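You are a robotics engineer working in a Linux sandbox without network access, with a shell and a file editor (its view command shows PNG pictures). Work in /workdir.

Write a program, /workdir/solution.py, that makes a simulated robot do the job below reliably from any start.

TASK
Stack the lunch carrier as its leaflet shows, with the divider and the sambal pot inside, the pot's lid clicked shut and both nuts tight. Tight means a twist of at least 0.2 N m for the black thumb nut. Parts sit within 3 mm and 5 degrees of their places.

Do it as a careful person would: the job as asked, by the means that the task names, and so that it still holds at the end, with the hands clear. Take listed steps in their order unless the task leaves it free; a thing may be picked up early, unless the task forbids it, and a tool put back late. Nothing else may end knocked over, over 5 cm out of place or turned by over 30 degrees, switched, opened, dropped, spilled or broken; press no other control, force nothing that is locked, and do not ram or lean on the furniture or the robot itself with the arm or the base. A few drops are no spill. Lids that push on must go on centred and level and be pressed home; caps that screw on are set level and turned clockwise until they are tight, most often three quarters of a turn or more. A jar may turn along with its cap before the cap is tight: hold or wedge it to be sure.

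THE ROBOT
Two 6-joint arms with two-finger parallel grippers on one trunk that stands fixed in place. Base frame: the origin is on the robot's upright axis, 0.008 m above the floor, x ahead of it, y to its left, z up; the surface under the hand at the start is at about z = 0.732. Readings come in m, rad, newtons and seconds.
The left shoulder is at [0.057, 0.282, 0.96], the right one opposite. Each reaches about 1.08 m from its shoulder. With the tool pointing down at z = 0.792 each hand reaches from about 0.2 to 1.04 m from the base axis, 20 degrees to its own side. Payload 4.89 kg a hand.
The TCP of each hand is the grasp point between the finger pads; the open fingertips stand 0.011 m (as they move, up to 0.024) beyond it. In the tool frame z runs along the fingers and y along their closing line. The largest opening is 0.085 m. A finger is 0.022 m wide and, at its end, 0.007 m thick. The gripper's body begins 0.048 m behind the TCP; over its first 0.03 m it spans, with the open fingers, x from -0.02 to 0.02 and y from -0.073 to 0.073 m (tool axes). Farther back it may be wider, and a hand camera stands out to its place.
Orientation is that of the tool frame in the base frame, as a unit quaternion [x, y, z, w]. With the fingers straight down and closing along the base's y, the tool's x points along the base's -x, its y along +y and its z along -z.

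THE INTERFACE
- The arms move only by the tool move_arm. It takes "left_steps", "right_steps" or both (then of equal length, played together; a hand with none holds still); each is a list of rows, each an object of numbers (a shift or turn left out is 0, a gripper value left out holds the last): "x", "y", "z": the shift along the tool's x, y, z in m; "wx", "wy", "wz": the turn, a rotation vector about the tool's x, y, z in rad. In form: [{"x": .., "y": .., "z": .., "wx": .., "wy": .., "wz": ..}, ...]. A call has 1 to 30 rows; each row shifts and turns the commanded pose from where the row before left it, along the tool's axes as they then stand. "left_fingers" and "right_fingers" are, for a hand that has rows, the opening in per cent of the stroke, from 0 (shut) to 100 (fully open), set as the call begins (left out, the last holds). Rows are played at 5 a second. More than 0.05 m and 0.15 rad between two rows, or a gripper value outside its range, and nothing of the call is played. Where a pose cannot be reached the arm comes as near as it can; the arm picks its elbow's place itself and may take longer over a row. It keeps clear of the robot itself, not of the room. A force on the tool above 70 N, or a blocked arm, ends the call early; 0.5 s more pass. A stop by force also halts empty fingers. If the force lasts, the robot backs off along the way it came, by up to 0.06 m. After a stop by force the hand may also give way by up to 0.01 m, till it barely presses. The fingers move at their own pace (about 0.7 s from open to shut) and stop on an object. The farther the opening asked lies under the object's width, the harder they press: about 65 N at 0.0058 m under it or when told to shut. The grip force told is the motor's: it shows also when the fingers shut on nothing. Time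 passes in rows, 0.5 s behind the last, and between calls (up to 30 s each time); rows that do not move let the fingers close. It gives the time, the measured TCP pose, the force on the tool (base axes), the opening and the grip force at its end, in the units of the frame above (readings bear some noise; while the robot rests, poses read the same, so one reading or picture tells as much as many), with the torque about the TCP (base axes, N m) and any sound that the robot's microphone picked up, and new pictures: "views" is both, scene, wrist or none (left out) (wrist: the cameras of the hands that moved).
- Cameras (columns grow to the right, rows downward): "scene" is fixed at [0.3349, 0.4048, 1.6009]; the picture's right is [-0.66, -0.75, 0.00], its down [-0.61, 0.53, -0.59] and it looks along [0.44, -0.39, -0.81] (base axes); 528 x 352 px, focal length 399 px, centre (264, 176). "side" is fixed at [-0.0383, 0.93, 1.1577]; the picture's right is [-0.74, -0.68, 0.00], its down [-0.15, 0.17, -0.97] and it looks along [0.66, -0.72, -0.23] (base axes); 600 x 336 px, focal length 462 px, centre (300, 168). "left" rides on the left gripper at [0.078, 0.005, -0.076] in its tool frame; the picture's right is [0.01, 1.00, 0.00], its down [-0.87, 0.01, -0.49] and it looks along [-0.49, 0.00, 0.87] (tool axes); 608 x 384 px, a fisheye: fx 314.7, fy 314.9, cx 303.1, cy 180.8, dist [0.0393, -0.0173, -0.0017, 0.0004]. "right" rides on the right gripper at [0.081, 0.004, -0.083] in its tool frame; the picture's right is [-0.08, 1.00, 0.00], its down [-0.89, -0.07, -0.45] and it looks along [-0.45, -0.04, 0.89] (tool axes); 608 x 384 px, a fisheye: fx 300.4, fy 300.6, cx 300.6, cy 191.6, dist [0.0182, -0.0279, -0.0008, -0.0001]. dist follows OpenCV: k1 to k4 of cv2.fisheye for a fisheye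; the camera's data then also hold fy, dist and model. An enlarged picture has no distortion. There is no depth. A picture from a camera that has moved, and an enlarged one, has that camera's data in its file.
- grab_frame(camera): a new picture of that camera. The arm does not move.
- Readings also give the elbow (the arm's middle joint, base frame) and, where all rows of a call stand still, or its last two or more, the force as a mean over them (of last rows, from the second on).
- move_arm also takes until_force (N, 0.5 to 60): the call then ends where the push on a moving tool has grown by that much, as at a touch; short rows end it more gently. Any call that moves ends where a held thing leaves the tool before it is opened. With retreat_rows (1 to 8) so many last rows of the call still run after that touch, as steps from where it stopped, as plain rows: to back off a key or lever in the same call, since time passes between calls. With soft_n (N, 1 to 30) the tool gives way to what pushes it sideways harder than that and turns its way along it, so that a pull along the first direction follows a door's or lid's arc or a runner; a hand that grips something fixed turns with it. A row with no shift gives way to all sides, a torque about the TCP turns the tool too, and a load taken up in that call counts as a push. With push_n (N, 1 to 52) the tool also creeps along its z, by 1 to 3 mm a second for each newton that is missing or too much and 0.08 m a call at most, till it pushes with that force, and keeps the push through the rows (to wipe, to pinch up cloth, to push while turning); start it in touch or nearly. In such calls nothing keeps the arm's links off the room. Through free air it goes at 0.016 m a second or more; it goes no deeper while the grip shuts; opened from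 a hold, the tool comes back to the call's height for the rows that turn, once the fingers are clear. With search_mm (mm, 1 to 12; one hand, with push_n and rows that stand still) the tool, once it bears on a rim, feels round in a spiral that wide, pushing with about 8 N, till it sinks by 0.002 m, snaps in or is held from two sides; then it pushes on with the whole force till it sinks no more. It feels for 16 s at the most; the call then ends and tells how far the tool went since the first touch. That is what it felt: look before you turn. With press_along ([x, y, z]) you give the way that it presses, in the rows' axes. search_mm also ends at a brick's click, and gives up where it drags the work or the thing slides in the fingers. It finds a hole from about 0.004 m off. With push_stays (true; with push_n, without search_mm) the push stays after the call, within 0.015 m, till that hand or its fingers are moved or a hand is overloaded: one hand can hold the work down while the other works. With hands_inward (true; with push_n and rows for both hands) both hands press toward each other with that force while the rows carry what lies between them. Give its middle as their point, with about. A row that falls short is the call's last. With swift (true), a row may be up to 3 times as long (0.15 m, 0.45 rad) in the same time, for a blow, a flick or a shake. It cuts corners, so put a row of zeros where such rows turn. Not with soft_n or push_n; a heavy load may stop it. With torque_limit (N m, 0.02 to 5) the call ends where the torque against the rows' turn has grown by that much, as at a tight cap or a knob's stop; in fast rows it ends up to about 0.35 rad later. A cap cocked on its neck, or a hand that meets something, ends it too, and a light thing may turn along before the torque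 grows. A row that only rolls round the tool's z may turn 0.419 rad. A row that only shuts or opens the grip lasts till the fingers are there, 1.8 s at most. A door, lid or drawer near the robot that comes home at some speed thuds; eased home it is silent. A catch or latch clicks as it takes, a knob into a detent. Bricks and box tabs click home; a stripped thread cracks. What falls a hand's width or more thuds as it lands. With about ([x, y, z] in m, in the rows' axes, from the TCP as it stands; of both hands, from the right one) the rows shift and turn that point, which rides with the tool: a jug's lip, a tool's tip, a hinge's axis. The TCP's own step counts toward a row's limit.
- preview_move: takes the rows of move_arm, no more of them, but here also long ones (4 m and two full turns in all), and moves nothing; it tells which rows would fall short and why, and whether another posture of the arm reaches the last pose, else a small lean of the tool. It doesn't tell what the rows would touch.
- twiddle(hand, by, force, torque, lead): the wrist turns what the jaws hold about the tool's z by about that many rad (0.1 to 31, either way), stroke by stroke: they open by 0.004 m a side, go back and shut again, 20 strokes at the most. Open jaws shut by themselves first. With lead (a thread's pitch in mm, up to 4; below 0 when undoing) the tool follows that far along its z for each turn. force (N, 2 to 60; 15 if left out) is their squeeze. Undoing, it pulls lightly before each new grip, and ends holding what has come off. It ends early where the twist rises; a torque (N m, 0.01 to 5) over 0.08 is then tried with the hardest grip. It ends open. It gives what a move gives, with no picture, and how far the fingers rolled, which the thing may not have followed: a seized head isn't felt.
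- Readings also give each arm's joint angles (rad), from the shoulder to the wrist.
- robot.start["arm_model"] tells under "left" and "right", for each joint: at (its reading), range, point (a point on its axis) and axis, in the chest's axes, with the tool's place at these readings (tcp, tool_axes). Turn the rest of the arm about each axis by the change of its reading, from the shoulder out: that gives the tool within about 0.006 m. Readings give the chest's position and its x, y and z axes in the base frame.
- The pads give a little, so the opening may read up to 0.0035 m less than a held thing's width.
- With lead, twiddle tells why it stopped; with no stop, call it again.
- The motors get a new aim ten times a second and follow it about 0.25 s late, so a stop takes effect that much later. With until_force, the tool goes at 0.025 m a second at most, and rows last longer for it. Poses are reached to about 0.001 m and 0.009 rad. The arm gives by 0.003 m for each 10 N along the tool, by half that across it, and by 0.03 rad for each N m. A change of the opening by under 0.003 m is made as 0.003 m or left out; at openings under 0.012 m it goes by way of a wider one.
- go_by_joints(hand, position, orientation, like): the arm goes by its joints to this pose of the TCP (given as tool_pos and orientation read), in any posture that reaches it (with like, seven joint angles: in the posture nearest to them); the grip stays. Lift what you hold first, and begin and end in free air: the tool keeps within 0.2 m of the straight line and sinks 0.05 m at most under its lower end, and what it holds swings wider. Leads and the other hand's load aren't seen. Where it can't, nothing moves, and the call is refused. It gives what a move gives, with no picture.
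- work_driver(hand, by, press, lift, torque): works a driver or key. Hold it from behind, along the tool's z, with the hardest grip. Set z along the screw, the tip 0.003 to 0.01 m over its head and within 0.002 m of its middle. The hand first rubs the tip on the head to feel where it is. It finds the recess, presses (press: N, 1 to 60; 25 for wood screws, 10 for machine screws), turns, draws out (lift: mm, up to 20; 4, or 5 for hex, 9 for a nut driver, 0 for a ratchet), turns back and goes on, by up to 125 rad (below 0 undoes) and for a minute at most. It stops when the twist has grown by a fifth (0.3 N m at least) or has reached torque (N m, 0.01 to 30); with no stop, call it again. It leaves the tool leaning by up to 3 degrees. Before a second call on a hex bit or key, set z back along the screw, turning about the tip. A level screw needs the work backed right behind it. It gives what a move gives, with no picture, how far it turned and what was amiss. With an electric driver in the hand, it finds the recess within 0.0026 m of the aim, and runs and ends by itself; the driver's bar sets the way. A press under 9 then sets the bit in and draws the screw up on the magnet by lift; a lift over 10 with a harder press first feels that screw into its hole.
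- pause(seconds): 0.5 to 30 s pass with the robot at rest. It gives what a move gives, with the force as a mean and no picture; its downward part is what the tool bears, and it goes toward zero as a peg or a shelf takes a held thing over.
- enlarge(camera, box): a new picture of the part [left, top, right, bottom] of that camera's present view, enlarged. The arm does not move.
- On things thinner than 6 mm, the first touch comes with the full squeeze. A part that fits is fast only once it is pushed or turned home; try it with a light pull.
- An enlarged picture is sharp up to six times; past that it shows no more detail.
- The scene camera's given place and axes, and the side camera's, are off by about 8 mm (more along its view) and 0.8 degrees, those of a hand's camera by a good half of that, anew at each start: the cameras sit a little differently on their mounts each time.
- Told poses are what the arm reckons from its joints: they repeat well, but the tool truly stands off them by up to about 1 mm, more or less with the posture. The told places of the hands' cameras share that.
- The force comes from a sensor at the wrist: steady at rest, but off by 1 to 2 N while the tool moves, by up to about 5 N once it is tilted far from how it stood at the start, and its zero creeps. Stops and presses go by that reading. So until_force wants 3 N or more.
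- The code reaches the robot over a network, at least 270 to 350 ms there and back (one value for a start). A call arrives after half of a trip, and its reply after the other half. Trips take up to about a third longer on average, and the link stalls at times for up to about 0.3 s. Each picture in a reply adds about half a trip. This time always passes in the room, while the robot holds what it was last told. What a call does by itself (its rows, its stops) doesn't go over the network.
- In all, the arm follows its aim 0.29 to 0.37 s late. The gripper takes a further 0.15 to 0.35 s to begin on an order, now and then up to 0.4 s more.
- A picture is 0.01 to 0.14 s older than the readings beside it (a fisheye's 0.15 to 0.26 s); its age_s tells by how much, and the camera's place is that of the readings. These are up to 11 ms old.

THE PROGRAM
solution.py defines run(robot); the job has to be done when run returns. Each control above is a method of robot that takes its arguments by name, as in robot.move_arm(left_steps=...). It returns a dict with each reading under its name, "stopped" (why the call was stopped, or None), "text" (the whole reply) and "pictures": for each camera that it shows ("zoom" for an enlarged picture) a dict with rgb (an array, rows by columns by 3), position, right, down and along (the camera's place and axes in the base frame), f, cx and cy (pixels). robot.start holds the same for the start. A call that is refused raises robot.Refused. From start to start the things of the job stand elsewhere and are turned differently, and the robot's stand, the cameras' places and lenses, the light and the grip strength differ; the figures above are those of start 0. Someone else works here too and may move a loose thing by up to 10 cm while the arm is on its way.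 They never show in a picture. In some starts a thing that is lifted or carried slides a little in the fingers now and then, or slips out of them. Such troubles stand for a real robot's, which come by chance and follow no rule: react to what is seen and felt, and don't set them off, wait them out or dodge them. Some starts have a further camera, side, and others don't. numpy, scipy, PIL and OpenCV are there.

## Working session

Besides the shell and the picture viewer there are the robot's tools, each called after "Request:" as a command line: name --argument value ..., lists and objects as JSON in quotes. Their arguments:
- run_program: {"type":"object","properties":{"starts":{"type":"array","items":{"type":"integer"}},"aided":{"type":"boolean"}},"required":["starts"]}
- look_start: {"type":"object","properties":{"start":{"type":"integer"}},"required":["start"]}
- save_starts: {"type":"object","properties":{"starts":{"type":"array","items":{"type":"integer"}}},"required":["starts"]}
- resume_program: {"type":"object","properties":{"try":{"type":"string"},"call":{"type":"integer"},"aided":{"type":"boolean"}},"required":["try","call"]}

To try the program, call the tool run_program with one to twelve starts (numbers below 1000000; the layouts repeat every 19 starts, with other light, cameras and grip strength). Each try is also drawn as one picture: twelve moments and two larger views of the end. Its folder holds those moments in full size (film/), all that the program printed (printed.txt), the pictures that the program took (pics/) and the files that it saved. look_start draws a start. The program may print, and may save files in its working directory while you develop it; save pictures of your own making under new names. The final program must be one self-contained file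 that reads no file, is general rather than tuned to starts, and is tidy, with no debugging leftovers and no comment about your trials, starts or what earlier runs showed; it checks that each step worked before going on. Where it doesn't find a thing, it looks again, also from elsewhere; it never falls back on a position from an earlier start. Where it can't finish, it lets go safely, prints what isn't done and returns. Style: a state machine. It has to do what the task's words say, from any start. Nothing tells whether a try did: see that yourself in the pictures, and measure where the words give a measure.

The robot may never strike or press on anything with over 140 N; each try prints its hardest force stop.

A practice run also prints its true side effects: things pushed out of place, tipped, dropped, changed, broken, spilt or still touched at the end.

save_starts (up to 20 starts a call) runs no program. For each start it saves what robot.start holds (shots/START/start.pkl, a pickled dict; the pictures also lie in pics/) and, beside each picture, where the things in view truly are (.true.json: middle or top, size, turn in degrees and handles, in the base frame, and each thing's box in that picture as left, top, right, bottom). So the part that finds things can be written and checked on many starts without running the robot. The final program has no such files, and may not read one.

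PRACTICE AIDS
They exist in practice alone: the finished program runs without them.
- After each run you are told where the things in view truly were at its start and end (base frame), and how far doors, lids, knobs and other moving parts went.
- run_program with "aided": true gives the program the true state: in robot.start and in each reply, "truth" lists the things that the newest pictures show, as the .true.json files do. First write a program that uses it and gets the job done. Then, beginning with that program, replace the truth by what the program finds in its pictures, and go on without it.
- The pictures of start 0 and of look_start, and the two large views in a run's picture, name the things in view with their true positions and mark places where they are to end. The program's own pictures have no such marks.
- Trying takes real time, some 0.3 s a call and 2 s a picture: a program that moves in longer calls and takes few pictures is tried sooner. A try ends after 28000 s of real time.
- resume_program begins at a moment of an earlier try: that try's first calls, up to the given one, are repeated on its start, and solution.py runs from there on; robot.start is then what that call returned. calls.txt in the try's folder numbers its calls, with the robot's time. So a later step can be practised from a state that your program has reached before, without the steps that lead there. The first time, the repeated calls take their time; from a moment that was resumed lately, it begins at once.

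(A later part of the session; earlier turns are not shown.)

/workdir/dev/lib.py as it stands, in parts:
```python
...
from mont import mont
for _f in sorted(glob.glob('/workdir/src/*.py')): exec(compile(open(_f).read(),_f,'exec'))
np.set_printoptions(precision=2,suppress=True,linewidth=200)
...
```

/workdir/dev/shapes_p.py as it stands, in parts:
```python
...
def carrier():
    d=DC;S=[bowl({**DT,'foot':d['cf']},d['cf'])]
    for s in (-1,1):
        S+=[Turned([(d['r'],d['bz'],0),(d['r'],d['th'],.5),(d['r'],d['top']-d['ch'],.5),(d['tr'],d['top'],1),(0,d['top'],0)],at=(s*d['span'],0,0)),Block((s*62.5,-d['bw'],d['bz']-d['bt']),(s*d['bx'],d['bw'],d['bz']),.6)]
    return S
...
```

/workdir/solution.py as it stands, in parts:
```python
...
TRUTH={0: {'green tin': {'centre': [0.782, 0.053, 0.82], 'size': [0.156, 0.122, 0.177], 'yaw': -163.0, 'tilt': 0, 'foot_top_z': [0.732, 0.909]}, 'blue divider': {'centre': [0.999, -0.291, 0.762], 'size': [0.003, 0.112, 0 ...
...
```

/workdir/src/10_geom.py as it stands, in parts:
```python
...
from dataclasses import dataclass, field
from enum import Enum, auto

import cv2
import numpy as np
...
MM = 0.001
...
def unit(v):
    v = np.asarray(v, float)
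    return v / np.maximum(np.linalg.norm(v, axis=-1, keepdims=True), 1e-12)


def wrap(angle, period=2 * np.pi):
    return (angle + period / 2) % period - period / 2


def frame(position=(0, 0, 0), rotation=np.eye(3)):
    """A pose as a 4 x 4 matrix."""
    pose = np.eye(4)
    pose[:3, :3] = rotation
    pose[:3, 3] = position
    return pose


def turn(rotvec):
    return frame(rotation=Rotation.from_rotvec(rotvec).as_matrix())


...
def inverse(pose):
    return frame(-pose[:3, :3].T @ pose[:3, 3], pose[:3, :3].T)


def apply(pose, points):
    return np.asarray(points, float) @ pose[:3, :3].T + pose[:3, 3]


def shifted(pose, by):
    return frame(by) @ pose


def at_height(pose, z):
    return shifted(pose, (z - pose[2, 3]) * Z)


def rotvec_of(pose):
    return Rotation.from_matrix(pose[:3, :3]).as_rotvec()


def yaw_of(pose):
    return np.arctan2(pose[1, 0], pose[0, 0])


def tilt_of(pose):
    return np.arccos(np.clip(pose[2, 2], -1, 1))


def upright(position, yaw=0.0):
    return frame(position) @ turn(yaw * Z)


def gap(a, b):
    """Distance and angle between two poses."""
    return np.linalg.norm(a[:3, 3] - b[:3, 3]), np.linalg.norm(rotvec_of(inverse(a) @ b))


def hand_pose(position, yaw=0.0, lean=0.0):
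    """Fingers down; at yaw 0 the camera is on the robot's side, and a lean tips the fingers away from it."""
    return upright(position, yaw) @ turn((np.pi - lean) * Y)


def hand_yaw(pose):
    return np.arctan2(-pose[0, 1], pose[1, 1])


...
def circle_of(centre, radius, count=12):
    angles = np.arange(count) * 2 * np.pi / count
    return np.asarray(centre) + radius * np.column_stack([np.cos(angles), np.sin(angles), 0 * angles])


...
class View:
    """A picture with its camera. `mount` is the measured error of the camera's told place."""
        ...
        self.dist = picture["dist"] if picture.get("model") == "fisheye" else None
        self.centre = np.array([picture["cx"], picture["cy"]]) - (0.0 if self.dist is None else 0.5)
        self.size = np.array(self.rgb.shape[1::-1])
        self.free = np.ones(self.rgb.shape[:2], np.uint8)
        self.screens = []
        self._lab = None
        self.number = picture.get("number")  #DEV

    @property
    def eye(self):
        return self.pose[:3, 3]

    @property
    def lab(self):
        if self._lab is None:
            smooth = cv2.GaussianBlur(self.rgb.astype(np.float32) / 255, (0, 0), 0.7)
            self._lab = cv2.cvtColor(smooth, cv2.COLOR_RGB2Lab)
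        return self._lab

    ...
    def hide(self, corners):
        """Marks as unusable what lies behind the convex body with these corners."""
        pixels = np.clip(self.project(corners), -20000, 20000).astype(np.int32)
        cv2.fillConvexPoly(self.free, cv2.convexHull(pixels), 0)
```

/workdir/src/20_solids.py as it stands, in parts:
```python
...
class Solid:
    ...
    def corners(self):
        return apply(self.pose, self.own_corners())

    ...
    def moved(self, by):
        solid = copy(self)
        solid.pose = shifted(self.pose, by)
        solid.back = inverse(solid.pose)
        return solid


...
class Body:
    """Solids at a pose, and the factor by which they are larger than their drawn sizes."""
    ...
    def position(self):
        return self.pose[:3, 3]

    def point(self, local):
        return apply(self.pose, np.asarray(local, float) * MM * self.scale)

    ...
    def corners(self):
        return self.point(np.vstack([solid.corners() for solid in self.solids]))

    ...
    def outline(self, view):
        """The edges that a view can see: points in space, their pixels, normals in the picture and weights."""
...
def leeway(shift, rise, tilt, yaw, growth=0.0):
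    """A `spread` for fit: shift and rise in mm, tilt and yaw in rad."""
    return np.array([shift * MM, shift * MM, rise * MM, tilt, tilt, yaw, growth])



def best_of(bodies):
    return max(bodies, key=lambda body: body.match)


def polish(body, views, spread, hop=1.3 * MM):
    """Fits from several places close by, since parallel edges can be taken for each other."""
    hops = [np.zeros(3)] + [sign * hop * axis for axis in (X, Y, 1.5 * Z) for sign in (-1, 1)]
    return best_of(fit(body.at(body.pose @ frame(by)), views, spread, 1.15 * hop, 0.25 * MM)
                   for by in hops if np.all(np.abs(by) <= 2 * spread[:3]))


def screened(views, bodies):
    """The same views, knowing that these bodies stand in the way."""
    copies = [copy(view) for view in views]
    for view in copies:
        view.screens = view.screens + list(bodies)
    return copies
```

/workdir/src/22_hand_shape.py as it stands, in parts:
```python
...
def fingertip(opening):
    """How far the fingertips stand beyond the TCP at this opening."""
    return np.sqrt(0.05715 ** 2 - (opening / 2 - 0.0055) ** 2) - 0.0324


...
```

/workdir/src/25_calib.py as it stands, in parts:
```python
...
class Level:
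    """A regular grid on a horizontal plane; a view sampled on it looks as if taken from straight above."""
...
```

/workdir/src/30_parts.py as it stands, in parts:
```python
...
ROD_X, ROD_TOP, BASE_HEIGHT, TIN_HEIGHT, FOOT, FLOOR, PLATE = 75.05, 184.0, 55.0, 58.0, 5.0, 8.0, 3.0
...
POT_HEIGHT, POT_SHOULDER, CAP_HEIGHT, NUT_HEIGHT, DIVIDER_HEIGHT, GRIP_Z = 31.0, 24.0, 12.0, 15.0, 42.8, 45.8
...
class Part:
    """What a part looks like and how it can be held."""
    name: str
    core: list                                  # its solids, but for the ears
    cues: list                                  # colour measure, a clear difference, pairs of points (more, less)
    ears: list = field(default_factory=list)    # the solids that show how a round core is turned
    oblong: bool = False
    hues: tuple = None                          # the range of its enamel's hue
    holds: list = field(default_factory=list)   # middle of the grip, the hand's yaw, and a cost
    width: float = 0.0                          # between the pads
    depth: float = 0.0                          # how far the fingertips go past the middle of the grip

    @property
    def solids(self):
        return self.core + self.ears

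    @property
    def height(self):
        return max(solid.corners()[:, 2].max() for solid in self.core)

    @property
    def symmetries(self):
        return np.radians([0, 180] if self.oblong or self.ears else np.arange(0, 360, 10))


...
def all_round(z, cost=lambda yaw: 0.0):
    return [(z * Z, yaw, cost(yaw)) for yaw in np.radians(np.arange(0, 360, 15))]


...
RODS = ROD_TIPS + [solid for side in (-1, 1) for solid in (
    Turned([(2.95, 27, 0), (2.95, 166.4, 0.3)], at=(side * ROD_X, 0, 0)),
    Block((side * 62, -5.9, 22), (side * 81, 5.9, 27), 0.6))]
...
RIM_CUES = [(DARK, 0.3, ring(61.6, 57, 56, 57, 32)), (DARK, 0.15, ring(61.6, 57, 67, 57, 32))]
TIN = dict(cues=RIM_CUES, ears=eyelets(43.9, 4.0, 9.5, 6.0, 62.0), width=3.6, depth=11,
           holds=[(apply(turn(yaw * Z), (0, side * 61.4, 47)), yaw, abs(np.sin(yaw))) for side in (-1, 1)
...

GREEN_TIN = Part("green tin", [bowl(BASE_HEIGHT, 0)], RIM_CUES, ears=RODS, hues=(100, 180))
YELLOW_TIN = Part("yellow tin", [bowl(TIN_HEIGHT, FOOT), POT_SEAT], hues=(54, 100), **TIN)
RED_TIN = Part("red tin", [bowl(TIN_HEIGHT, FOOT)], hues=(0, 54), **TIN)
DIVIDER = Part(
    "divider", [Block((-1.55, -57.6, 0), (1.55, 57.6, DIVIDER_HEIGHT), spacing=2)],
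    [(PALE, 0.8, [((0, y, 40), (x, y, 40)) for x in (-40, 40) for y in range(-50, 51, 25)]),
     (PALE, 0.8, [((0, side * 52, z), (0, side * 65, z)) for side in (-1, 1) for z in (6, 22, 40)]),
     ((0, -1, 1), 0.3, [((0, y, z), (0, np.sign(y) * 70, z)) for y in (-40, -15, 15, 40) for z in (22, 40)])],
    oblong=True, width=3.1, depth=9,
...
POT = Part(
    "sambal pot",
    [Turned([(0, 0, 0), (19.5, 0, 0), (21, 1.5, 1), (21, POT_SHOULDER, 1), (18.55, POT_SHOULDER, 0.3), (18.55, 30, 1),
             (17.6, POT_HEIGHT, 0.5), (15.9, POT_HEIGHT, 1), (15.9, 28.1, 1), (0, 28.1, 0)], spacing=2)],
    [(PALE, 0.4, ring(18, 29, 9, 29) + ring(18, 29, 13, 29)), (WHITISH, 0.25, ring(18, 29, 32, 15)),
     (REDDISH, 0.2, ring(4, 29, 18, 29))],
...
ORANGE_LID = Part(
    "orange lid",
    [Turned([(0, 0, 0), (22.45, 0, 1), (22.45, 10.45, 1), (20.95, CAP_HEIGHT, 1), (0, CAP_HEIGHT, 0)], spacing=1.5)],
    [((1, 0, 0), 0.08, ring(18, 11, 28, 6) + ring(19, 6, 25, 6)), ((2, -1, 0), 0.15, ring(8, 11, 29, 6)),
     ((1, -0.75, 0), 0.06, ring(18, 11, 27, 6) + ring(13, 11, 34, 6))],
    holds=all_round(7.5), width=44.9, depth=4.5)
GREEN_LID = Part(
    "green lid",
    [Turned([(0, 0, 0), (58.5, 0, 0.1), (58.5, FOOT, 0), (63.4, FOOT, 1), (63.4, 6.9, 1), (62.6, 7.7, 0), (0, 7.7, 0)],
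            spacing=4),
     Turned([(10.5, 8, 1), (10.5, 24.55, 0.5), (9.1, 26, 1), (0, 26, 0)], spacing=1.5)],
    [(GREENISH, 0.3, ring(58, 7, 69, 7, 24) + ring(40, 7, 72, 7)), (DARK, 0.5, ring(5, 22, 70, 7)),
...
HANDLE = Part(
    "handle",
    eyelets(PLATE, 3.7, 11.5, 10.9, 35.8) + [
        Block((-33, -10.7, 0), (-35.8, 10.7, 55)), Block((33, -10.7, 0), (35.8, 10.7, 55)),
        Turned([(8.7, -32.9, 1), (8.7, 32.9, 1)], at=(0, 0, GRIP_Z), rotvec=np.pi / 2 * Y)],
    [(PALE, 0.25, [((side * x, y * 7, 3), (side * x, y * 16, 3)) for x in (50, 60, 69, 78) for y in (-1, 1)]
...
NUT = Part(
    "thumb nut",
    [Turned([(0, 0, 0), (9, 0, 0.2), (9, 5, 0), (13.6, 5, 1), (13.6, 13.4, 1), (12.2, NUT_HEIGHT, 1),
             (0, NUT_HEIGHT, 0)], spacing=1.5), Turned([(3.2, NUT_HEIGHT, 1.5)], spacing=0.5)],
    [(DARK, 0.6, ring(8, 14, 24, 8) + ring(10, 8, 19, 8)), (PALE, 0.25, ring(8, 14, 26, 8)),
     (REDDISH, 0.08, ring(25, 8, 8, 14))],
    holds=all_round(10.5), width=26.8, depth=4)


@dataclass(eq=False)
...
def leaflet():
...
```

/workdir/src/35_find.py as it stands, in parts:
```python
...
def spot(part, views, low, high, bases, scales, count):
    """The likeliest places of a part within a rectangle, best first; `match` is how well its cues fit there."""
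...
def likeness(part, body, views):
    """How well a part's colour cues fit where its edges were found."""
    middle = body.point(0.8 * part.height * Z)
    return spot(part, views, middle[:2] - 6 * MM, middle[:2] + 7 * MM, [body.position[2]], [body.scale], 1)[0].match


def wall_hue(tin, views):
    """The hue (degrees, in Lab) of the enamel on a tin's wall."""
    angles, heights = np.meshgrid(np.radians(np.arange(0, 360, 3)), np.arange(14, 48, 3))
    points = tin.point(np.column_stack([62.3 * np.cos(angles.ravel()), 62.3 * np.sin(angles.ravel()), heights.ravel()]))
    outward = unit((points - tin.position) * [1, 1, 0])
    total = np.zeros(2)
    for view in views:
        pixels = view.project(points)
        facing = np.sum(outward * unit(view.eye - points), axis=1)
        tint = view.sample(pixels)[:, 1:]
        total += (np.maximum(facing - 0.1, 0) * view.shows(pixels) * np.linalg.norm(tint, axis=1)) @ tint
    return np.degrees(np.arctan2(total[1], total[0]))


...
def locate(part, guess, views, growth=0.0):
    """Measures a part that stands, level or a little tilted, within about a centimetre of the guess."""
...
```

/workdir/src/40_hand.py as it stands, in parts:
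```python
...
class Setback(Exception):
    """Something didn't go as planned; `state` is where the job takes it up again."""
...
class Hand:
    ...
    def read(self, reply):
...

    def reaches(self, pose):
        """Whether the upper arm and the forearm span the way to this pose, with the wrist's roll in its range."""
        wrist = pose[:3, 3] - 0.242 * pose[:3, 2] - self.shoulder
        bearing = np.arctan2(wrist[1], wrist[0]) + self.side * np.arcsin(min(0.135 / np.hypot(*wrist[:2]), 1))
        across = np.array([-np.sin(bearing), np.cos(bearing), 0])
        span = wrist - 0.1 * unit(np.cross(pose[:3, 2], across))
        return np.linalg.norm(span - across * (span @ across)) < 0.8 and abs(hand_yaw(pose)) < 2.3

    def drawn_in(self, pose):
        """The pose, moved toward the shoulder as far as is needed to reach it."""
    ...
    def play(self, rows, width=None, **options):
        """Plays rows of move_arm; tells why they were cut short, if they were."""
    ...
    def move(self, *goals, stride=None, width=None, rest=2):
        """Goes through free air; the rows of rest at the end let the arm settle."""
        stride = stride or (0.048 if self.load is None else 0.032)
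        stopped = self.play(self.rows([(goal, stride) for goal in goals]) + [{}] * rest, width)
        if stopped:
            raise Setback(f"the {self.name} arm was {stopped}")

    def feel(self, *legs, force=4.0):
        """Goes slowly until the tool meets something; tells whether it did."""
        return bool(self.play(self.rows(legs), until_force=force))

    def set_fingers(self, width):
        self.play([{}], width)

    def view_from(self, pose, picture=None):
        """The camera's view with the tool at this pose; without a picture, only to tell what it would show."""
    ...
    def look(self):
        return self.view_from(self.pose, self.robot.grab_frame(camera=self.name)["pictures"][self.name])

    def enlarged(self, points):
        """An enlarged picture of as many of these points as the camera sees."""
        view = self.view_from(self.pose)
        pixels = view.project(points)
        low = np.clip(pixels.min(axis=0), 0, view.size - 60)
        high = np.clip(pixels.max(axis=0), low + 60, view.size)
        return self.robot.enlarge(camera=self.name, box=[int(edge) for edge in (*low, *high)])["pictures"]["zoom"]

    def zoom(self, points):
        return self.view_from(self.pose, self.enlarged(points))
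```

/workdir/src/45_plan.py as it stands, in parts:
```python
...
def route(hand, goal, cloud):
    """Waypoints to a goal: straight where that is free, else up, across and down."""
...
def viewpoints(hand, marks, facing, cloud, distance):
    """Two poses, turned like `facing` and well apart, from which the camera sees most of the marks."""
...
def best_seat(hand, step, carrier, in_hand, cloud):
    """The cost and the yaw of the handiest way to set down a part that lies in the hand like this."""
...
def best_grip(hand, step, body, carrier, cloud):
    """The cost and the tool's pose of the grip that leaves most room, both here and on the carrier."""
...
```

```bash
cd /workdir && cat > src/48_scene.py <<'E'


# ---------------------------------------------------------------- what is known of the table

class Scene:
    """The carrier with what is stacked on it, and the likeliest places of the parts that are still loose."""

    def __init__(self):
        self.carrier = None
        self.done, self.to_do = [], leaflet()
        self.guesses = {}

    @property
    def table(self):
        return self.carrier.position[2]

    def on_carrier(self, solids):
        return Body(solids, self.carrier.pose, self.carrier.scale)

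    def stacked_solids(self):
        return [solid for step in self.done for solid in step.solids]

    def stack(self):
        return self.on_carrier(GREEN_TIN.solids + self.stacked_solids())

    def top_storey(self):
        """The topmost tin or lid, and the height (mm) from which its cues count."""
        storeys = [(step.part, step.seat[2]) for step in self.done if step.part.ears]
        return storeys[-1] if storeys else (GREEN_TIN, BASE_HEIGHT - TIN_HEIGHT)

    def stack_marks(self):
        """Points that a view of the carrier should take in."""
        part, base = self.top_storey()
        tips = [circle_of((side * ROD_X, 0, ROD_TOP), 9, 6) for side in (-1, 1)]
        return self.carrier.point(np.vstack(tips + [circle_of((base + part.height) * Z, 72)]))

    def loose(self):
        wanted = Counter(step.part for step in self.to_do)
        return [body for part, bodies in self.guesses.items() for body in bodies[:wanted[part]]]

    def cloud(self, but=None):
        """Points on everything that the hands have to keep clear of."""
        bodies = [] if self.carrier is None else [self.stack()] + self.loose()
        return np.vstack([np.zeros((0, 3))] + [body.cloud() for body in bodies if body is not but])

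    def take_stock(self, hand, views):
        """Notes where the views show this hand's parts; large parts go first, since they hide look-alikes."""
        parts = {step.part: step.part.solids for step in self.to_do if step.hand == hand.name}
        self.guesses.update({part: [] for part in parts})
        for part in sorted(parts, key=[*LARGE_FIRST].index):
            others = np.vstack([body.cloud()[:, :2] for body in [self.carrier] + self.loose()])
            found = spot(part, views, *hand.field(), [self.table, self.table + 0.01], [self.carrier.scale], 6)
            found = [body for body in found if body.match > part.faintest and has_colour(part, body, views)]
            for body in found:
                body.match -= 0.3 * (np.linalg.norm(others - body.position[:2], axis=1).min() < 10 * MM)
            self.guesses[part] = sorted(found, key=lambda body: -body.match)
            log("stock", part.name, [(b.position.round(3).tolist(), round(b.match, 2)) for b in self.guesses[part]])  #DEV
E
python - <<'E'
p='src/30_parts.py';s=open(p).read()
s=s.replace('''    holds: list = field''','''    faintest: float = 0.4                       # the least fit of its cues that is worth a closer look
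    holds: list = field''')
s=s.replace("TIN = dict(cues=RIM_CUES, ears","TIN = dict(cues=RIM_CUES, faintest=0.2, ears").replace("ears=RODS, hues=(100, 180))","ears=RODS, hues=(100, 180), faintest=0.2)")
s=s.replace('''    holds=all_round(10.5), width=26.8, depth=4)
''','''    holds=all_round(10.5), width=26.8, depth=4)
LARGE_FIRST = [YELLOW_TIN, RED_TIN, GREEN_LID, HANDLE, DIVIDER, POT, ORANGE_LID, NUT]
''')
open(p,'w').write(s)
p='src/48_scene.py';s=open(p).read()
s=s.replace('''        parts = {step.part: step.part.solids for step in self.to_do if step.hand == hand.name}
''','''        parts = {step.part for step in self.to_do if step.hand == hand.name}
''').replace("[*LARGE_FIRST].index","LARGE_FIRST.index")
open(p,'w').write(s)
p='src/35_find.py';s=open(p).read()
s=s.replace('''def wall_hue(tin, views):
    """The hue (degrees, in Lab) of the enamel on a tin's wall."""
''','''def has_colour(part, tin, views):
    """Whether the enamel on a tin's wall has the hue (degrees, in Lab) of that part; true of all but tins."""
    if part.hues is None:
        return True
''').replace("    return np.degrees(np.arctan2(total[1], total[0]))","    return part.hues[0] < np.degrees(np.arctan2(total[1], total[0])) <= part.hues[1]")
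open(p,'w').write(s)
p='src/40_hand.py';s=open(p).read()
s=s.replace('''    def reaches(self''','''    def field(self):
        """The corners of the rectangle in which this hand looks for things."""
        near, far = sorted((0.64 * self.side, -0.28 * self.side))
        return np.array([0.34, near]), np.array([1.12, far])

    def reaches(self''')
s=s.replace('''        return self.view_from(self.pose, self.robot.grab_frame(camera=self.name)["pictures"][self.name])
''','''        view = self.view_from(self.pose, self.robot.grab_frame(camera=self.name)["pictures"][self.name])
        if self.load is not None:
            view.hide(self.held.corners())
        return view
''')
open(p,'w').write(s)
E
cat > src/50_job.py <<'E'


# ---------------------------------------------------------------- the job

TABLE_HEIGHTS = (0.73, 0.745)
SCALES = (0.93, 0.97, 1.01, 1.05)
STATIONS = [(0.5, 0.36), (0.76, 0.32), (0.5, 0.06), (0.68, 0.04)]
FOUND = 0.55    # the share of its edges that a thing has to show


class State(Enum):
    CALIBRATE = auto()
    FIND_CARRIER = auto()
    SEARCH = auto()
    FIND_PART = auto()
    PICK = auto()
    CARRY = auto()
    ALIGN = auto()
    INSERT = auto()
    RELEASE = auto()
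    PRESS = auto()
    SCREW = auto()
    CHECK = auto()
    FINISH = auto()
    GIVE_UP = auto()
    END = auto()


def widened(points, by):
    middle = points.mean(axis=0)
    return points + by * unit(points - middle)


class Job:
    """Each state is the method of the same name; it returns the next state or raises a Setback."""

    def __init__(self, robot):
        self.robot = robot
        self.hands = {name: Hand(robot, name) for name in ("left", "right")}
        self.scene = Scene()
        self.setbacks = Counter()
        self.sweeps = {}
        self.target = None
        self.carrier_views = []
        self.seat = None

    @property
    def step(self):
        return self.scene.to_do[0]

    @property
    def hand(self):
        return self.hands[self.step.hand]

    def size(self, millimetres):
        return millimetres * MM * self.scene.carrier.scale

    def run(self, state=State.CALIBRATE):
        while state is not State.END:
            enter(self, state)  #DEV
            try:
                state = getattr(self, state.name.lower())()
            except Setback as setback:
                state = self.recover(state, setback)

    def recover(self, state, setback):
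        print(f"{state.name.lower()}: {setback}")
        log("SETBACK", setback)  #DEV
        self.setbacks[len(self.scene.done)] += 1
        if state is State.GIVE_UP:
            return State.END
        if self.setbacks[len(self.scene.done)] > 3:
            return State.GIVE_UP
        return setback.state or state

    # ---- moves and looks that several states use

    def travel(self, hand, goal, **options):
        hand.move(*route(hand, goal, self.scene.cloud()), **options)

    def park(self, hand):
        home = hand_pose((0.46, 0.46 * hand.side, 1.05))
        if gap(hand.pose, home)[0] > 0.02:
            self.travel(hand, home, rest=0)

    def make_room(self, hand):
        for other in self.hands.values():
            if other is not hand:
                self.park(other)

    def sweep(self, hand):
        """Pictures of this hand's side of the table; after each setback they are taken from other places."""
        self.make_room(hand)
        change = 0.07 * np.sin(2.2 * self.setbacks.total())
        views = []
        for x, y in STATIONS:
            station = hand_pose((x - abs(change) / 2, (y + change) * hand.side, 1.045), 6 * change)
            self.travel(hand, hand.drawn_in(station))
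            views.append(hand.look())
        return views

    def two_views(self, hand, marks, facing=hand_pose((0, 0, 0))):
        views = []
        for pose in viewpoints(hand, marks, facing, self.scene.cloud(), 0.22):
            self.travel(hand, pose)
            views += screened([hand.zoom(widened(marks, 6 * MM))], [hand.held] if hand.load else [])
        return views

    def measure_carrier(self, hand, facing):
        scene = self.scene
        self.carrier_views = views = self.two_views(hand, scene.stack_marks(), facing)
        stack = fit(scene.stack(), views, leeway(4, 1.5, 0, 0.04), 5 * MM)
        stack = polish(stack, views, leeway(2, 1, 0, 0.02))
        note("stack", stack, views)  #DEV
        if stack.match < 0.45:
            raise Setback("the carrier isn't where it was", State.FIND_CARRIER)
        scene.carrier = scene.carrier.at(stack.pose)

    def measure_load(self, views):
        """Finds how the part lies in the fingers; tells how far that is from how it was thought to lie."""
        hand, before = self.hand, self.hand.held
        pads = frame((fingertip(hand.opening) - self.size(self.step.part.depth)) * Z)
        slides = [frame(by * MM * Z) for by in (0, 5, 10)] + [turn(angle * Y) for angle in (-0.24, -0.12, 0.12, 0.24)]
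        held = best_of(fit(before.at(hand.pose @ pads @ slide @ inverse(pads) @ hand.load.pose), views,
                           leeway(3, 3, 0.06, 0.04)) for slide in slides)
        held = polish(held, views, leeway(1.5, 1.5, 0.03, 0.02))
        note("load", held, views, twist_of=inverse(hand.pose) @ held.pose @ inverse(hand.load.pose))  #DEV
        if held.match < FOUND:
            raise Setback(f"the {self.step.part.name} isn't in the fingers", State.GIVE_UP)
        hand.load = held.at(inverse(hand.pose) @ held.pose)
        return np.linalg.norm(held.corners() - before.corners(), axis=1).max()

    def over_seat(self, height):
        """The tool's pose that holds the part so many millimetres over its seat."""
        return shifted(self.seat, self.size(height) * Z) @ inverse(self.hand.load.pose)

    def choose_seat(self):
        scene, step = self.scene, self.step
        cost, yaw = best_seat(self.hand, step, scene.carrier, self.hand.load.pose, scene.stack().cloud())
        log("seat", cost, yaw)  #DEV
        self.seat = upright(scene.carrier.point(step.seat), yaw_of(scene.carrier.pose) + yaw)

    # ---- states

    def calibrate(self):
        for hand in self.hands.values():
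            if hand.name in self.sweeps:
                continue
            sweep, views, station = self.sweep(hand), [], at_height(hand.pose, 1.01)[:3, 3]
            pads, tool = View(hand.enlarged(apply(hand.pose, [(0, -0.058, -0.01), (0, 0.058, -0.01)]))), hand.pose
            for yaw in (-0.55, -1.6, 1.6, 0.55):
                hand.move(hand_pose(station, yaw))
                views.append(hand.zoom(apply(hand.pose, circle_of((-0.06, 0, 0.25), 0.17))))
            mount = calibrate(views + sweep, Level(station - 0.3, station + 0.3, 0.75, 0.7 * MM), pads, tool)
            if mount is None:
                raise Setback(f"the {hand.name} camera's place couldn't be measured")
            hand.mount, self.sweeps[hand.name] = mount, sweep
            for view in sweep:
                view.pose = view.told @ mount
        return State.FIND_CARRIER

    def find_carrier(self):
        scene, hand, first = self.scene, self.hand, self.scene.carrier is None
        top, base = scene.top_storey()
        whole = Part("carrier", GREEN_TIN.core + [solid.moved(step.seat) for step in scene.done if step.part.ears
                                                  for solid in step.part.core], top.cues, RODS)
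        views = sum(self.sweeps.values(), []) if first and not self.setbacks else self.sweep(hand)
        tables, scales = (TABLE_HEIGHTS, SCALES) if first else ([scene.table], [scene.carrier.scale])
        lift = base * MM * np.mean(scales)
        last = scene.carrier
        for guess in spot(top, views, (0.45, -0.25), (0.98, 0.28), np.add(tables, lift), scales, 4):
            if top is GREEN_TIN and not has_colour(top, guess, views):
                continue
            scene.carrier = Body(GREEN_TIN.solids, shifted(guess.pose, -lift * Z), guess.scale)
            marks = scene.carrier.point(np.vstack([circle_of(z * Z, 80) for z in (BASE_HEIGHT, ROD_TOP)]))
            close = []
            for aside in (-0.05, 0.05):
                hand.move(hand.drawn_in(hand_pose(scene.carrier.position + (-0.03, aside, 0.25 if first else 0.3))))
                close += screened([hand.zoom(marks)], [hand.held] if hand.load else [])
            body = locate(whole, scene.carrier, close, 0.03 if first else 0.0)
            note("carrier", body, close)  #DEV
            if body.match > FOUND and tilt_of(body.pose) < 0.03:
                scene.carrier = Body(GREEN_TIN.solids, body.pose, body.scale)
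                break
        else:
            scene.carrier = last
            raise Setback("the carrier wasn't found")
        if first:
            for name, sweep in self.sweeps.items():
                scene.take_stock(self.hands[name], sweep)
        return State.CARRY if hand.load else State.FIND_PART

    def search(self):
        self.scene.take_stock(self.hand, self.sweep(self.hand))
        return State.FIND_PART

    def find_part(self):
        hand, part = self.hand, self.step.part
        self.make_room(hand)
        hand.set_fingers(self.size(part.width) + GAPE * MM)
        guesses = self.scene.guesses[part]
        for guess in [guess for guess in guesses if guess.match > 0.8 * guesses[0].match]:
            views = self.two_views(hand, widened(guess.corners(), 8 * MM + (0.02 if part.ears else 0)))
            body = locate(part, guess, views)
            note("part", body, views, likeness=likeness(part, body, views))  #DEV
            if body.match > FOUND and likeness(part, body, views) > part.faintest:
                guesses[0] = self.target = body
                return State.PICK
            guesses.pop(0)
        raise Setback(f"the {part.name} isn't where it was seen", State.SEARCH)

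    def pick(self):
        hand, part, body = self.hand, self.step.part, self.target
        cost, grip = best_grip(hand, self.step, body, self.scene.carrier, self.scene.cloud(but=body))
        if grip is None:
            raise Setback(f"there is no room to take the {part.name}", State.SEARCH)
        self.travel(hand, grip @ frame(-APPROACH * Z))
        view = hand.zoom(widened(body.corners(), 8 * MM))
        near = fit(body, [view], leeway(2, 0.3, 0, 0.02), 2.5 * MM)
        note("near", near, [view], cost=cost, moved=(near.position - body.position) / MM)  #DEV
        if near.match < FOUND or gap(near.pose, body.pose)[0] > 3 * MM:
            raise Setback(f"the {part.name} has been moved", State.SEARCH)
        before = hand.pose
        if hand.feel((near.pose @ inverse(body.pose) @ grip, 5 * MM)):
            hand.move(before)
            raise Setback(f"the fingers met something on the way to the {part.name}", State.SEARCH)
        hand.set_fingers(0)
        hand.load = near.at(inverse(hand.pose) @ near.pose)
        self.scene.guesses[part].pop(0)
        hand.move(shifted(hand.pose, APPROACH * Z), stride=0.01)
        self.measure_load([hand.zoom(widened(hand.held.corners(), 8 * MM))])
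        return State.CARRY

    def carry(self):
        self.choose_seat()
        self.measure_carrier(self.hand, self.over_seat(0))
        self.choose_seat()
        return State.ALIGN

    def align(self):
        hand, step, scene = self.hand, self.step, self.scene
        self.measure_load([hand.zoom(widened(hand.held.corners(), 8 * MM))])
        self.travel(hand, hand.drawn_in(self.over_seat(ROD_TOP + 16 - step.seat[2])), rest=0)
        hand.move(self.over_seat(step.entry + 12), stride=0.015)
        views = [hand.zoom(widened(np.vstack([hand.held.corners(), hand.held.corners() - 0.025 * Z]), 6 * MM))]
        if self.measure_load(views) > 3 * MM:
            raise Setback(f"the {step.part.name} has slid in the fingers")
        others = [scene.on_carrier([solid for solid in scene.stack().solids if solid not in step.host])]
        views = screened(screened(views, [hand.held]) + self.carrier_views, others)
        host = polish(scene.on_carrier(step.host), views, leeway(1.5, 1, 0, 0.01))
        note("host", host, views, moved=(host.position - scene.carrier.position) / MM)  #DEV
        one = fit(host, views[:1], leeway(1.5, 0, 0, 0.003), 1.5 * MM)  #DEV
        note("host1", one, views[:1], moved=(one.position - host.position) / MM)  #DEV
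        if host.match < 0.45:
            raise Setback("the carrier isn't where it was", State.CARRY)
        yaw = yaw_of(hand.held.pose)
        if len(step.part.symmetries) == 2:
            yaw += wrap(yaw_of(host.pose) - yaw, np.pi)
        self.seat = upright(host.point(step.seat), yaw)
        return State.INSERT

    def insert(self):
        hand, step = self.hand, self.step
        hand.move(self.over_seat(step.entry + 9), self.over_seat(step.entry + 5))
        log("before insert", six(inverse(shifted(self.seat, self.size(step.entry + 5) * Z)) @ hand.held.pose))  #DEV
        legs = [(step.entry - 6, 2 * MM), (6, 5 * MM)] if step.entry > 20 else []
        touched = hand.feel(*[(self.over_seat(height), stride) for height, stride in legs + [(-6, 2 * MM)]])
        height = (hand.held.position[2] - self.seat[2, 3]) / self.size(1)
        log("inserted", touched, height)  #DEV
        note("seated", hand.held, [hand.zoom(widened(hand.held.corners(), 20 * MM))])  #DEV
        if height > step.proud + 2.5:
            hand.move(self.over_seat(max(height, step.entry) + 12), stride=5 * MM)
            raise Setback(f"the {step.part.name} was stopped {height:.0f} mm over its seat", State.CARRY)
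        return State.RELEASE

    def release(self):
        hand, part = self.hand, self.step.part
        hand.set_fingers(max(self.size(part.width) + 7 * MM, 14 * MM))
        hand.load = None
        hand.move(hand.pose @ frame(-self.size(2 * part.depth + 8) * Z), stride=8 * MM, rest=0)
        return {ORANGE_LID: State.PRESS, NUT: State.SCREW}.get(part, State.CHECK)

    def press(self):
        hand = self.hand
        hand.set_fingers(0)
        top = hand_pose(self.seat[:3, 3] + (self.size(CAP_HEIGHT) + fingertip(0)) * Z, hand_yaw(hand.pose))
        hand.move(shifted(top, 0.012 * Z))
        hand.feel((shifted(top, -4 * MM * Z), 2 * MM))
        log("press touch", (hand.pose[2, 3] - top[2, 3]) / MM)  #DEV
        hand.play([{}] * 12, push_n=52)
        log("pressed", (hand.pose[2, 3] - top[2, 3]) / MM)  #DEV
        hand.move(shifted(top, 0.012 * Z), stride=5 * MM)
        hand.feel((shifted(top, -6 * MM * Z), 2 * MM))
        log("press touch", (hand.pose[2, 3] - top[2, 3]) / MM)  #DEV
        hand.move(shifted(top, 0.02 * Z), stride=5 * MM)
        return State.CHECK

    def screw(self):
        return State.END

    def check(self):
        hand, step, scene = self.hand, self.step, self.scene
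        below = scene.stack()
        scene.done.append(scene.to_do.pop(0))
        self.measure_carrier(hand, hand_pose((0, 0, 0), hand_yaw(hand.pose)))
        views = screened(self.carrier_views, [below.at(scene.carrier.pose)])
        seat = Body(step.part.solids, upright(scene.carrier.point(step.seat), yaw_of(self.seat)), scene.carrier.scale)
        body = polish(fit(seat, views, leeway(3, 3, 0.05, 0.05)), views, leeway(2, 2, 0.03, 0.02))
        note("check", body, views, twist_of=inverse(seat.pose) @ body.pose)  #DEV
        return State.FIND_PART if scene.to_do else State.FINISH

    def finish(self):
        for hand in self.hands.values():
            self.park(hand)
        return State.END

    def give_up(self):
        print("not done:", ", ".join(step.part.name for step in self.scene.to_do))
        return State.END


def run(robot):
    Job(robot).run()
E
python - <<'E'
p='/workdir/src/30_parts.py';s=open(p).read()
s=s.replace('''    @property
    def solids(self):
        return [solid.moved(self.seat)''','''    @cached_property
    def solids(self):
        return [solid.moved(self.seat)''');open(p,'w').write(s)
p='/workdir/src/10_geom.py';s=open(p).read()
s=s.replace('from enum import Enum, auto\n','from enum import Enum, auto\nfrom functools import cached_property\n');open(p,'w').write(s)
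E
cat > dev/harness.py <<'E'


# ================= dev harness
import pickle, base64, time, traceback
np.set_printoptions(precision=2, suppress=True, linewidth=220)
LOG = open('log.txt', 'w'); NOTES = []; STATES = {}
def six(T): return np.r_[T[:3, 3], rotvec_of(T)] * 1e3
def fmt(a): return f'{a:.2f}' if isinstance(a, (float, np.floating)) else str(a)
def log(*a): LOG.write(f'[{SPY.n} {SPY.t:.0f}s] ' + ' '.join(map(fmt, a)) + '\n'); LOG.flush()
def note(tag, body, views, twist_of=None, **kw):
    if twist_of is not None: kw['d'] = six(twist_of)
    NOTES.append(dict(tag=tag, call=SPY.n, pose=body.pose, scale=body.scale, match=body.match, step=len(JOB.scene.done),
                      views=[(v.number, v.pose, getattr(v, 'record', None), body.outline(v)[1].astype(np.float32)) for v in views]))
    log(f'N{len(NOTES) - 1}', tag, 'm', float(body.match), body.position * 1e3, 'yaw', np.degrees(yaw_of(body.pose)), 'tilt', np.degrees(tilt_of(body.pose)), f'sc {body.scale:.4f}' if tag == 'carrier' else '', *[f'{k}={fmt(v)}' for k, v in kw.items()])
class Spy:
    def __init__(s, robot): s.r = robot; s.start = dict(robot.start); s.Refused = robot.Refused; s.n = 0; s.t = 0; s.pics = {}
    def __getattr__(s, name):
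        def call(**kw):
            s.n += 1
            try: o = getattr(s.r, name)(**kw)
            except s.Refused as e: log('REFUSED', name, e); raise
            s.t = o.get('time', s.t)
            for p in (o.get('pictures') or {}).values(): p['number'] = s.n
            if name not in ('enlarge', 'grab_frame'):
                hs = [h for h in ('left', 'right') if h + '_steps' in kw or kw.get('hand') == h]
                extra = {k: v for k, v in o.items() if not k.startswith(('left_', 'right_', 'chest')) and k not in ('text', 'time', 'pictures', 'truth') and v}
                log('   .', name, {k: (len(v) if k.endswith('steps') else round(v, 2) if isinstance(v, float) else v) for k, v in kw.items()},
                    *[f"{np.array(o[h + '_tool_pos']) * 1e3} F{o[h + '_force']} T{o[h + '_wrist_torque']} o{o[h + '_opening'] * 1e3:.1f} g{o[h + '_grasp_force']}" for h in hs if h + '_force' in o], extra or '')
                TEXT.write(f"--- {s.n}\n{o['text']}\n"); TEXT.flush()
            if o.get('truth'): TRUTH[s.n] = o['truth']
            return o
        return call
TEXT = open('text.txt', 'w'); TRUTH = {}
def snapshot(job, state):
    sc = job.scene; B = lambda b: None if b is None else (b.pose, b.scale, b.match)
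    return dict(state=state.name, done=len(sc.done), carrier=B(sc.carrier), seat=job.seat, seats=[s.seat for s in sc.done + sc.to_do],
                guesses={p.name: [B(b) for b in bs] for p, bs in sc.guesses.items()},
                hands={n: dict(mount=h.mount, bracket=h.bracket, load=B(h.load), lens={k: v for k, v in h.lens.items() if k != 'rgb'}) for n, h in job.hands.items()},
                arm_model=SPY.start['arm_model'])
def enter(job, state):
    log('=====', state.name, job.scene.to_do[0].part.name if job.scene.to_do else '', f'cpu {time.process_time():.0f}')
    STATES.setdefault(SPY.n, snapshot(job, state))
    if STOP and STOP(job, state): raise StopIteration
def restore(S):
    SPY.start['arm_model'] = S['arm_model']
    SPY.start.update({k: v for k, v in SPY.pause(seconds=0.5).items() if k != 'pictures'})
    SPY.start['pictures'] = {n: dict(h['lens'], rgb=np.zeros((384, 608, 3), np.uint8)) for n, h in S['hands'].items()}
    job = Job(SPY); sc = job.scene; steps = sorted(sc.to_do, key=lambda s: min(range(9), key=lambda i: np.linalg.norm(S['seats'][i] - s.seat)))
    sc.done, sc.to_do = steps[:S['done']], steps[S['done']:]
    def B(solids, b):
        if b is None: return None
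        r = Body(solids, b[0], b[1]); r.match = b[2]; return r
    sc.carrier = B(GREEN_TIN.solids, S['carrier']); job.seat = S['seat']
    sc.guesses = {p: [B(p.solids, b) for b in S['guesses'].get(p.name, [])] for p in LARGE_FIRST}
    for n, h in S['hands'].items():
        H = job.hands[n]; H.mount, H.bracket = h['mount'], h['bracket']; H.load = B(job.step.part.solids, h['load']) if h['load'] else None
    if sc.to_do and sc.guesses[job.step.part]: job.target = sc.guesses[job.step.part][0]
    return job, State[S['state']]
RESUME = None; STOP = None; EXPERIMENT = None
def run(robot):
    global SPY, JOB
    SPY = Spy(robot)
    try:
        if RESUME:
            SPY.n = RESUME[0]; JOB, state = restore(pickle.loads(base64.b64decode(RESUME[1])))
        else: JOB, state = Job(SPY), State.CALIBRATE
        EXPERIMENT(JOB, state) if EXPERIMENT else JOB.run(state)
    except StopIteration: pass
    except Exception: log(traceback.format_exc()); print(traceback.format_exc()[-500:])
    finally: pickle.dump(dict(notes=NOTES, states=STATES, truth=TRUTH), open('dev.pkl', 'wb'))
E
cat > dev/build.py <<'E'
"""build.py final | build.py dev [extra.py] [resume RUNDIR CALL]"""
import sys,glob,pickle,base64
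a=sys.argv[1:];s=''.join(open(f).read() for f in sorted(glob.glob('/workdir/src/*.py')))
if a[0]=='final': s=''.join(l for l in s.splitlines(True) if '#DEV' not in l)
else:
    s+=open('/workdir/dev/harness.py').read()
    for f in a:
        if f.endswith('.py'): s+=open(f).read()
    if 'resume' in a:
        d,c=a[a.index('resume')+1:][:2]; S=pickle.load(open(f'/workdir/runs/{d}/dev.pkl','rb'))['states'][int(c)]
        s+=f'\nRESUME=({c},{base64.b64encode(pickle.dumps(S))!r})\n'; print(S['state'],S['done'])
compile(s,'s','exec');open('/workdir/solution.py','w').write(s);print(len(s.splitlines()),'lines')
E
python dev/build.py dev
```

```text
1503 lines
```

Request:
run_program --starts '[3,10,17]' --aided true

```text
start 3: the program ran to its end; ended at 159 s after 79 calls; force stops 0; side effects: divider is still touched; picture: runs/008_start3/film.png
truly, at the start (base frame, m): green tin middle [0.695, 0.03, 0.827], turned -61.0 degrees; blue divider middle [0.771, -0.344, 0.766], turned 98.0 degrees; yellow tin middle [0.671, 0.296, 0.773], turned -136.0 degrees; sambal pot middle [0.503, -0.09, 0.75], turned -52.0 degrees; red tin middle [0.507, 0.231, 0.773], turned 83.0 degrees; green lid middle [0.761, -0.237, 0.758], turned -127.0 degrees; carrying handle middle [0.632, -0.205, 0.773], turned 87.0 degrees; orange lid middle [0.563, -0.207, 0.751], turned 69.0 degrees; black thumb nut middle [0.518, -0.327, 0.742], turned -86.0 degrees; black thumb nut middle [0.587, -0.263, 0.752], turned 94.0 degrees; tin board middle [0.583, 0.273, 0.739], turned -70.0 degrees; lid board middle [0.687, -0.242, 0.747], turned -82.0 degrees; checked tea towel middle [0.619, 0.585, 0.757], its own corners [[0.59, 0.656, 0.736], [0.706, 0.651, 0.736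], [0.621, 0.524, 0.736], [0.483, 0.557, 0.736]], 21% lying open; lunch carrier leaflet middle [0.917, 0.054, 0.867], turned -85.0 degrees
truly, at the end (base frame, m): green tin middle [0.693, 0.03, 0.827], turned -61.0 degrees; blue divider middle [0.69, 0.028, 0.823], turned 119.0 degrees; yellow tin middle [0.671, 0.296, 0.773], turned -136.0 degrees; sambal pot middle [0.503, -0.09, 0.75], turned -52.0 degrees; red tin middle [0.507, 0.231, 0.773], turned 83.0 degrees; green lid middle [0.761, -0.237, 0.758], turned -127.0 degrees; carrying handle middle [0.632, -0.205, 0.773], turned 87.0 degrees; orange lid middle [0.563, -0.207, 0.751], turned 69.0 degrees; black thumb nut middle [0.518, -0.327, 0.742], turned -86.0 degrees; black thumb nut middle [0.587, -0.263, 0.752], turned 94.0 degrees; lunch carrier leaflet middle [0.917, 0.054, 0.867], turned -85.0 degrees; lid board middle [0.687, -0.242, 0.747], turned -82.0 degrees; tin board middle [0.583, 0.273, 0.739], turned -70.0 degrees; checked tea towel middle [0.619, 0.585, 0.757], its own corners [[0.59, 0.656, 0.736], [0.706, 0.651, 0.736], [0.621, 0.524, 0.736], [0.483, 0.557, 0.736]], 21% lying open
align: the divider has slid in the fingers
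insert: the divider was stopped 46 mm over its seat
align: the divider has slid in the fingers
align: the divider has slid in the fingers
not done: divider, yellow tin, sambal pot, orange lid, red tin, green lid, handle, thumb nut, thumb nut

start 10: the program ran to its end; ended at 155 s after 79 calls; force stops 0; side effects: divider is still touched; picture: runs/008_start10/film.png
truly, at the start (base frame, m): green tin middle [0.748, -0.045, 0.826], turned 53.0 degrees; blue divider middle [0.917, -0.368, 0.77], turned 81.0 degrees; yellow tin middle [0.853, 0.222, 0.777], turned -147.0 degrees; sambal pot middle [0.652, -0.139, 0.755], turned 109.0 degrees; red tin middle [0.665, 0.284, 0.777], turned -151.0 degrees; green lid middle [0.92, -0.25, 0.762], turned 40.0 degrees; carrying handle middle [0.805, -0.264, 0.776], turned -114.0 degrees; orange lid middle [0.758, -0.257, 0.756], turned 118.0 degrees; black thumb nut middle [0.68, -0.318, 0.748], turned 74.0 degrees; black thumb nut middle [0.793, -0.359, 0.757], turned -91.0 degrees; tin board middle [0.762, 0.212, 0.746], turned -87.0 degrees; checked tea towel middle [0.725, 0.528, 0.763], its own corners [[0.689, 0.596, 0.742], [0.804, 0.603, 0.742], [0.734, 0.467, 0.742], [0.592, 0.486, 0.742]], 21% lying open; lid board middle [0.846, -0.292, 0.752], turned -85.0 degrees
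truly, at the end (base frame, m): green tin middle [0.748, -0.045, 0.826], turned 53.0 degrees; blue divider middle [0.747, -0.044, 0.823], turned 53.0 degrees; yellow tin middle [0.853, 0.222, 0.777], turned -147.0 degrees; sambal pot middle [0.652, -0.139, 0.755], turned 109.0 degrees; red tin middle [0.665, 0.284, 0.777], turned -151.0 degrees; green lid middle [0.92, -0.25, 0.762], turned 40.0 degrees; carrying handle middle [0.805, -0.264, 0.776], turned -114.0 degrees; orange lid middle [0.758, -0.257, 0.756], turned 118.0 degrees; black thumb nut middle [0.68, -0.318, 0.748], turned 74.0 degrees; black thumb nut middle [0.793, -0.359, 0.757], turned -91.0 degrees; tin board middle [0.762, 0.212, 0.746], turned -87.0 degrees; lid board middle [0.846, -0.292, 0.752], turned -85.0 degrees; lunch carrier leaflet middle [1.084, 0.01, 0.873], turned -79.0 degrees; checked tea towel middle [0.725, 0.528, 0.763], its own corners [[0.689, 0.596, 0.742], [0.804, 0.603, 0.742], [0.734, 0.467, 0.742], [0.592, 0.486, 0.742]], 21% lying open
insert: the divider was stopped 5 mm over its seat
align: the divider has slid in the fingers
align: the divider has slid in the fingers
align: the divider has slid in the fingers
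not done: divider, yellow tin, sambal pot, orange lid, red tin, green lid, handle, thumb nut, thumb nut

start 17: the program ran to its end; ended at 235 s after 109 calls; force stops 0; side effects: sambal pot broken; sambal pot is still touched; picture: runs/008_start17/film.png
truly, at the start (base frame, m): green tin middle [0.715, 0.008, 0.843], turned -107.0 degrees; blue divider middle [0.742, -0.351, 0.778], turned 90.0 degrees; yellow tin middle [0.548, 0.286, 0.783], turned 21.0 degrees; sambal pot middle [0.505, -0.09, 0.761], turned 137.0 degrees; red tin middle [0.771, 0.254, 0.785], turned -127.0 degrees; green lid middle [0.726, -0.211, 0.769], turned 110.0 degrees; carrying handle middle [0.616, -0.236, 0.785], turned 128.0 degrees; orange lid middle [0.525, -0.286, 0.762], turned 131.0 degrees; black thumb nut middle [0.618, -0.356, 0.763], turned -132.0 degrees; black thumb nut middle [0.46, -0.332, 0.753], turned 18.0 degrees; lid board middle [0.649, -0.269, 0.758], turned -75.0 degrees; tin board middle [0.709, 0.237, 0.75], turned -95.0 degrees
truly, at the end (base frame, m): green tin middle [0.716, 0.008, 0.843], turned -107.0 degrees; blue divider middle [0.716, 0.008, 0.772], turned 73.0 degrees; yellow tin middle [0.715, 0.007, 0.829], turned 73.0 degrees; sambal pot middle [0.505, -0.09, 0.805], turned 137.0 degrees; red tin middle [0.771, 0.254, 0.785], turned -127.0 degrees; green lid middle [0.726, -0.211, 0.769], turned 110.0 degrees; carrying handle middle [0.616, -0.236, 0.785], turned 128.0 degrees; orange lid middle [0.525, -0.286, 0.762], turned 131.0 degrees; black thumb nut middle [0.618, -0.356, 0.763], turned -132.0 degrees; black thumb nut middle [0.46, -0.332, 0.753], turned 18.0 degrees; lid board middle [0.649, -0.269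, 0.758], turned -75.0 degrees; tin board middle [0.709, 0.237, 0.75], turned -95.0 degrees; checked tea towel middle [0.744, 0.567, 0.767], its own corners [[0.728, 0.642, 0.746], [0.841, 0.618, 0.746], [0.737, 0.506, 0.746], [0.606, 0.562, 0.746]], 21% lying open; lunch carrier leaflet middle [0.951, -0.006, 0.877], turned -95.0 degrees
pick: the sambal pot isn't in the fingers
not done: sambal pot, orange lid, red tin, green lid, handle, thumb nut, thumb nut
```

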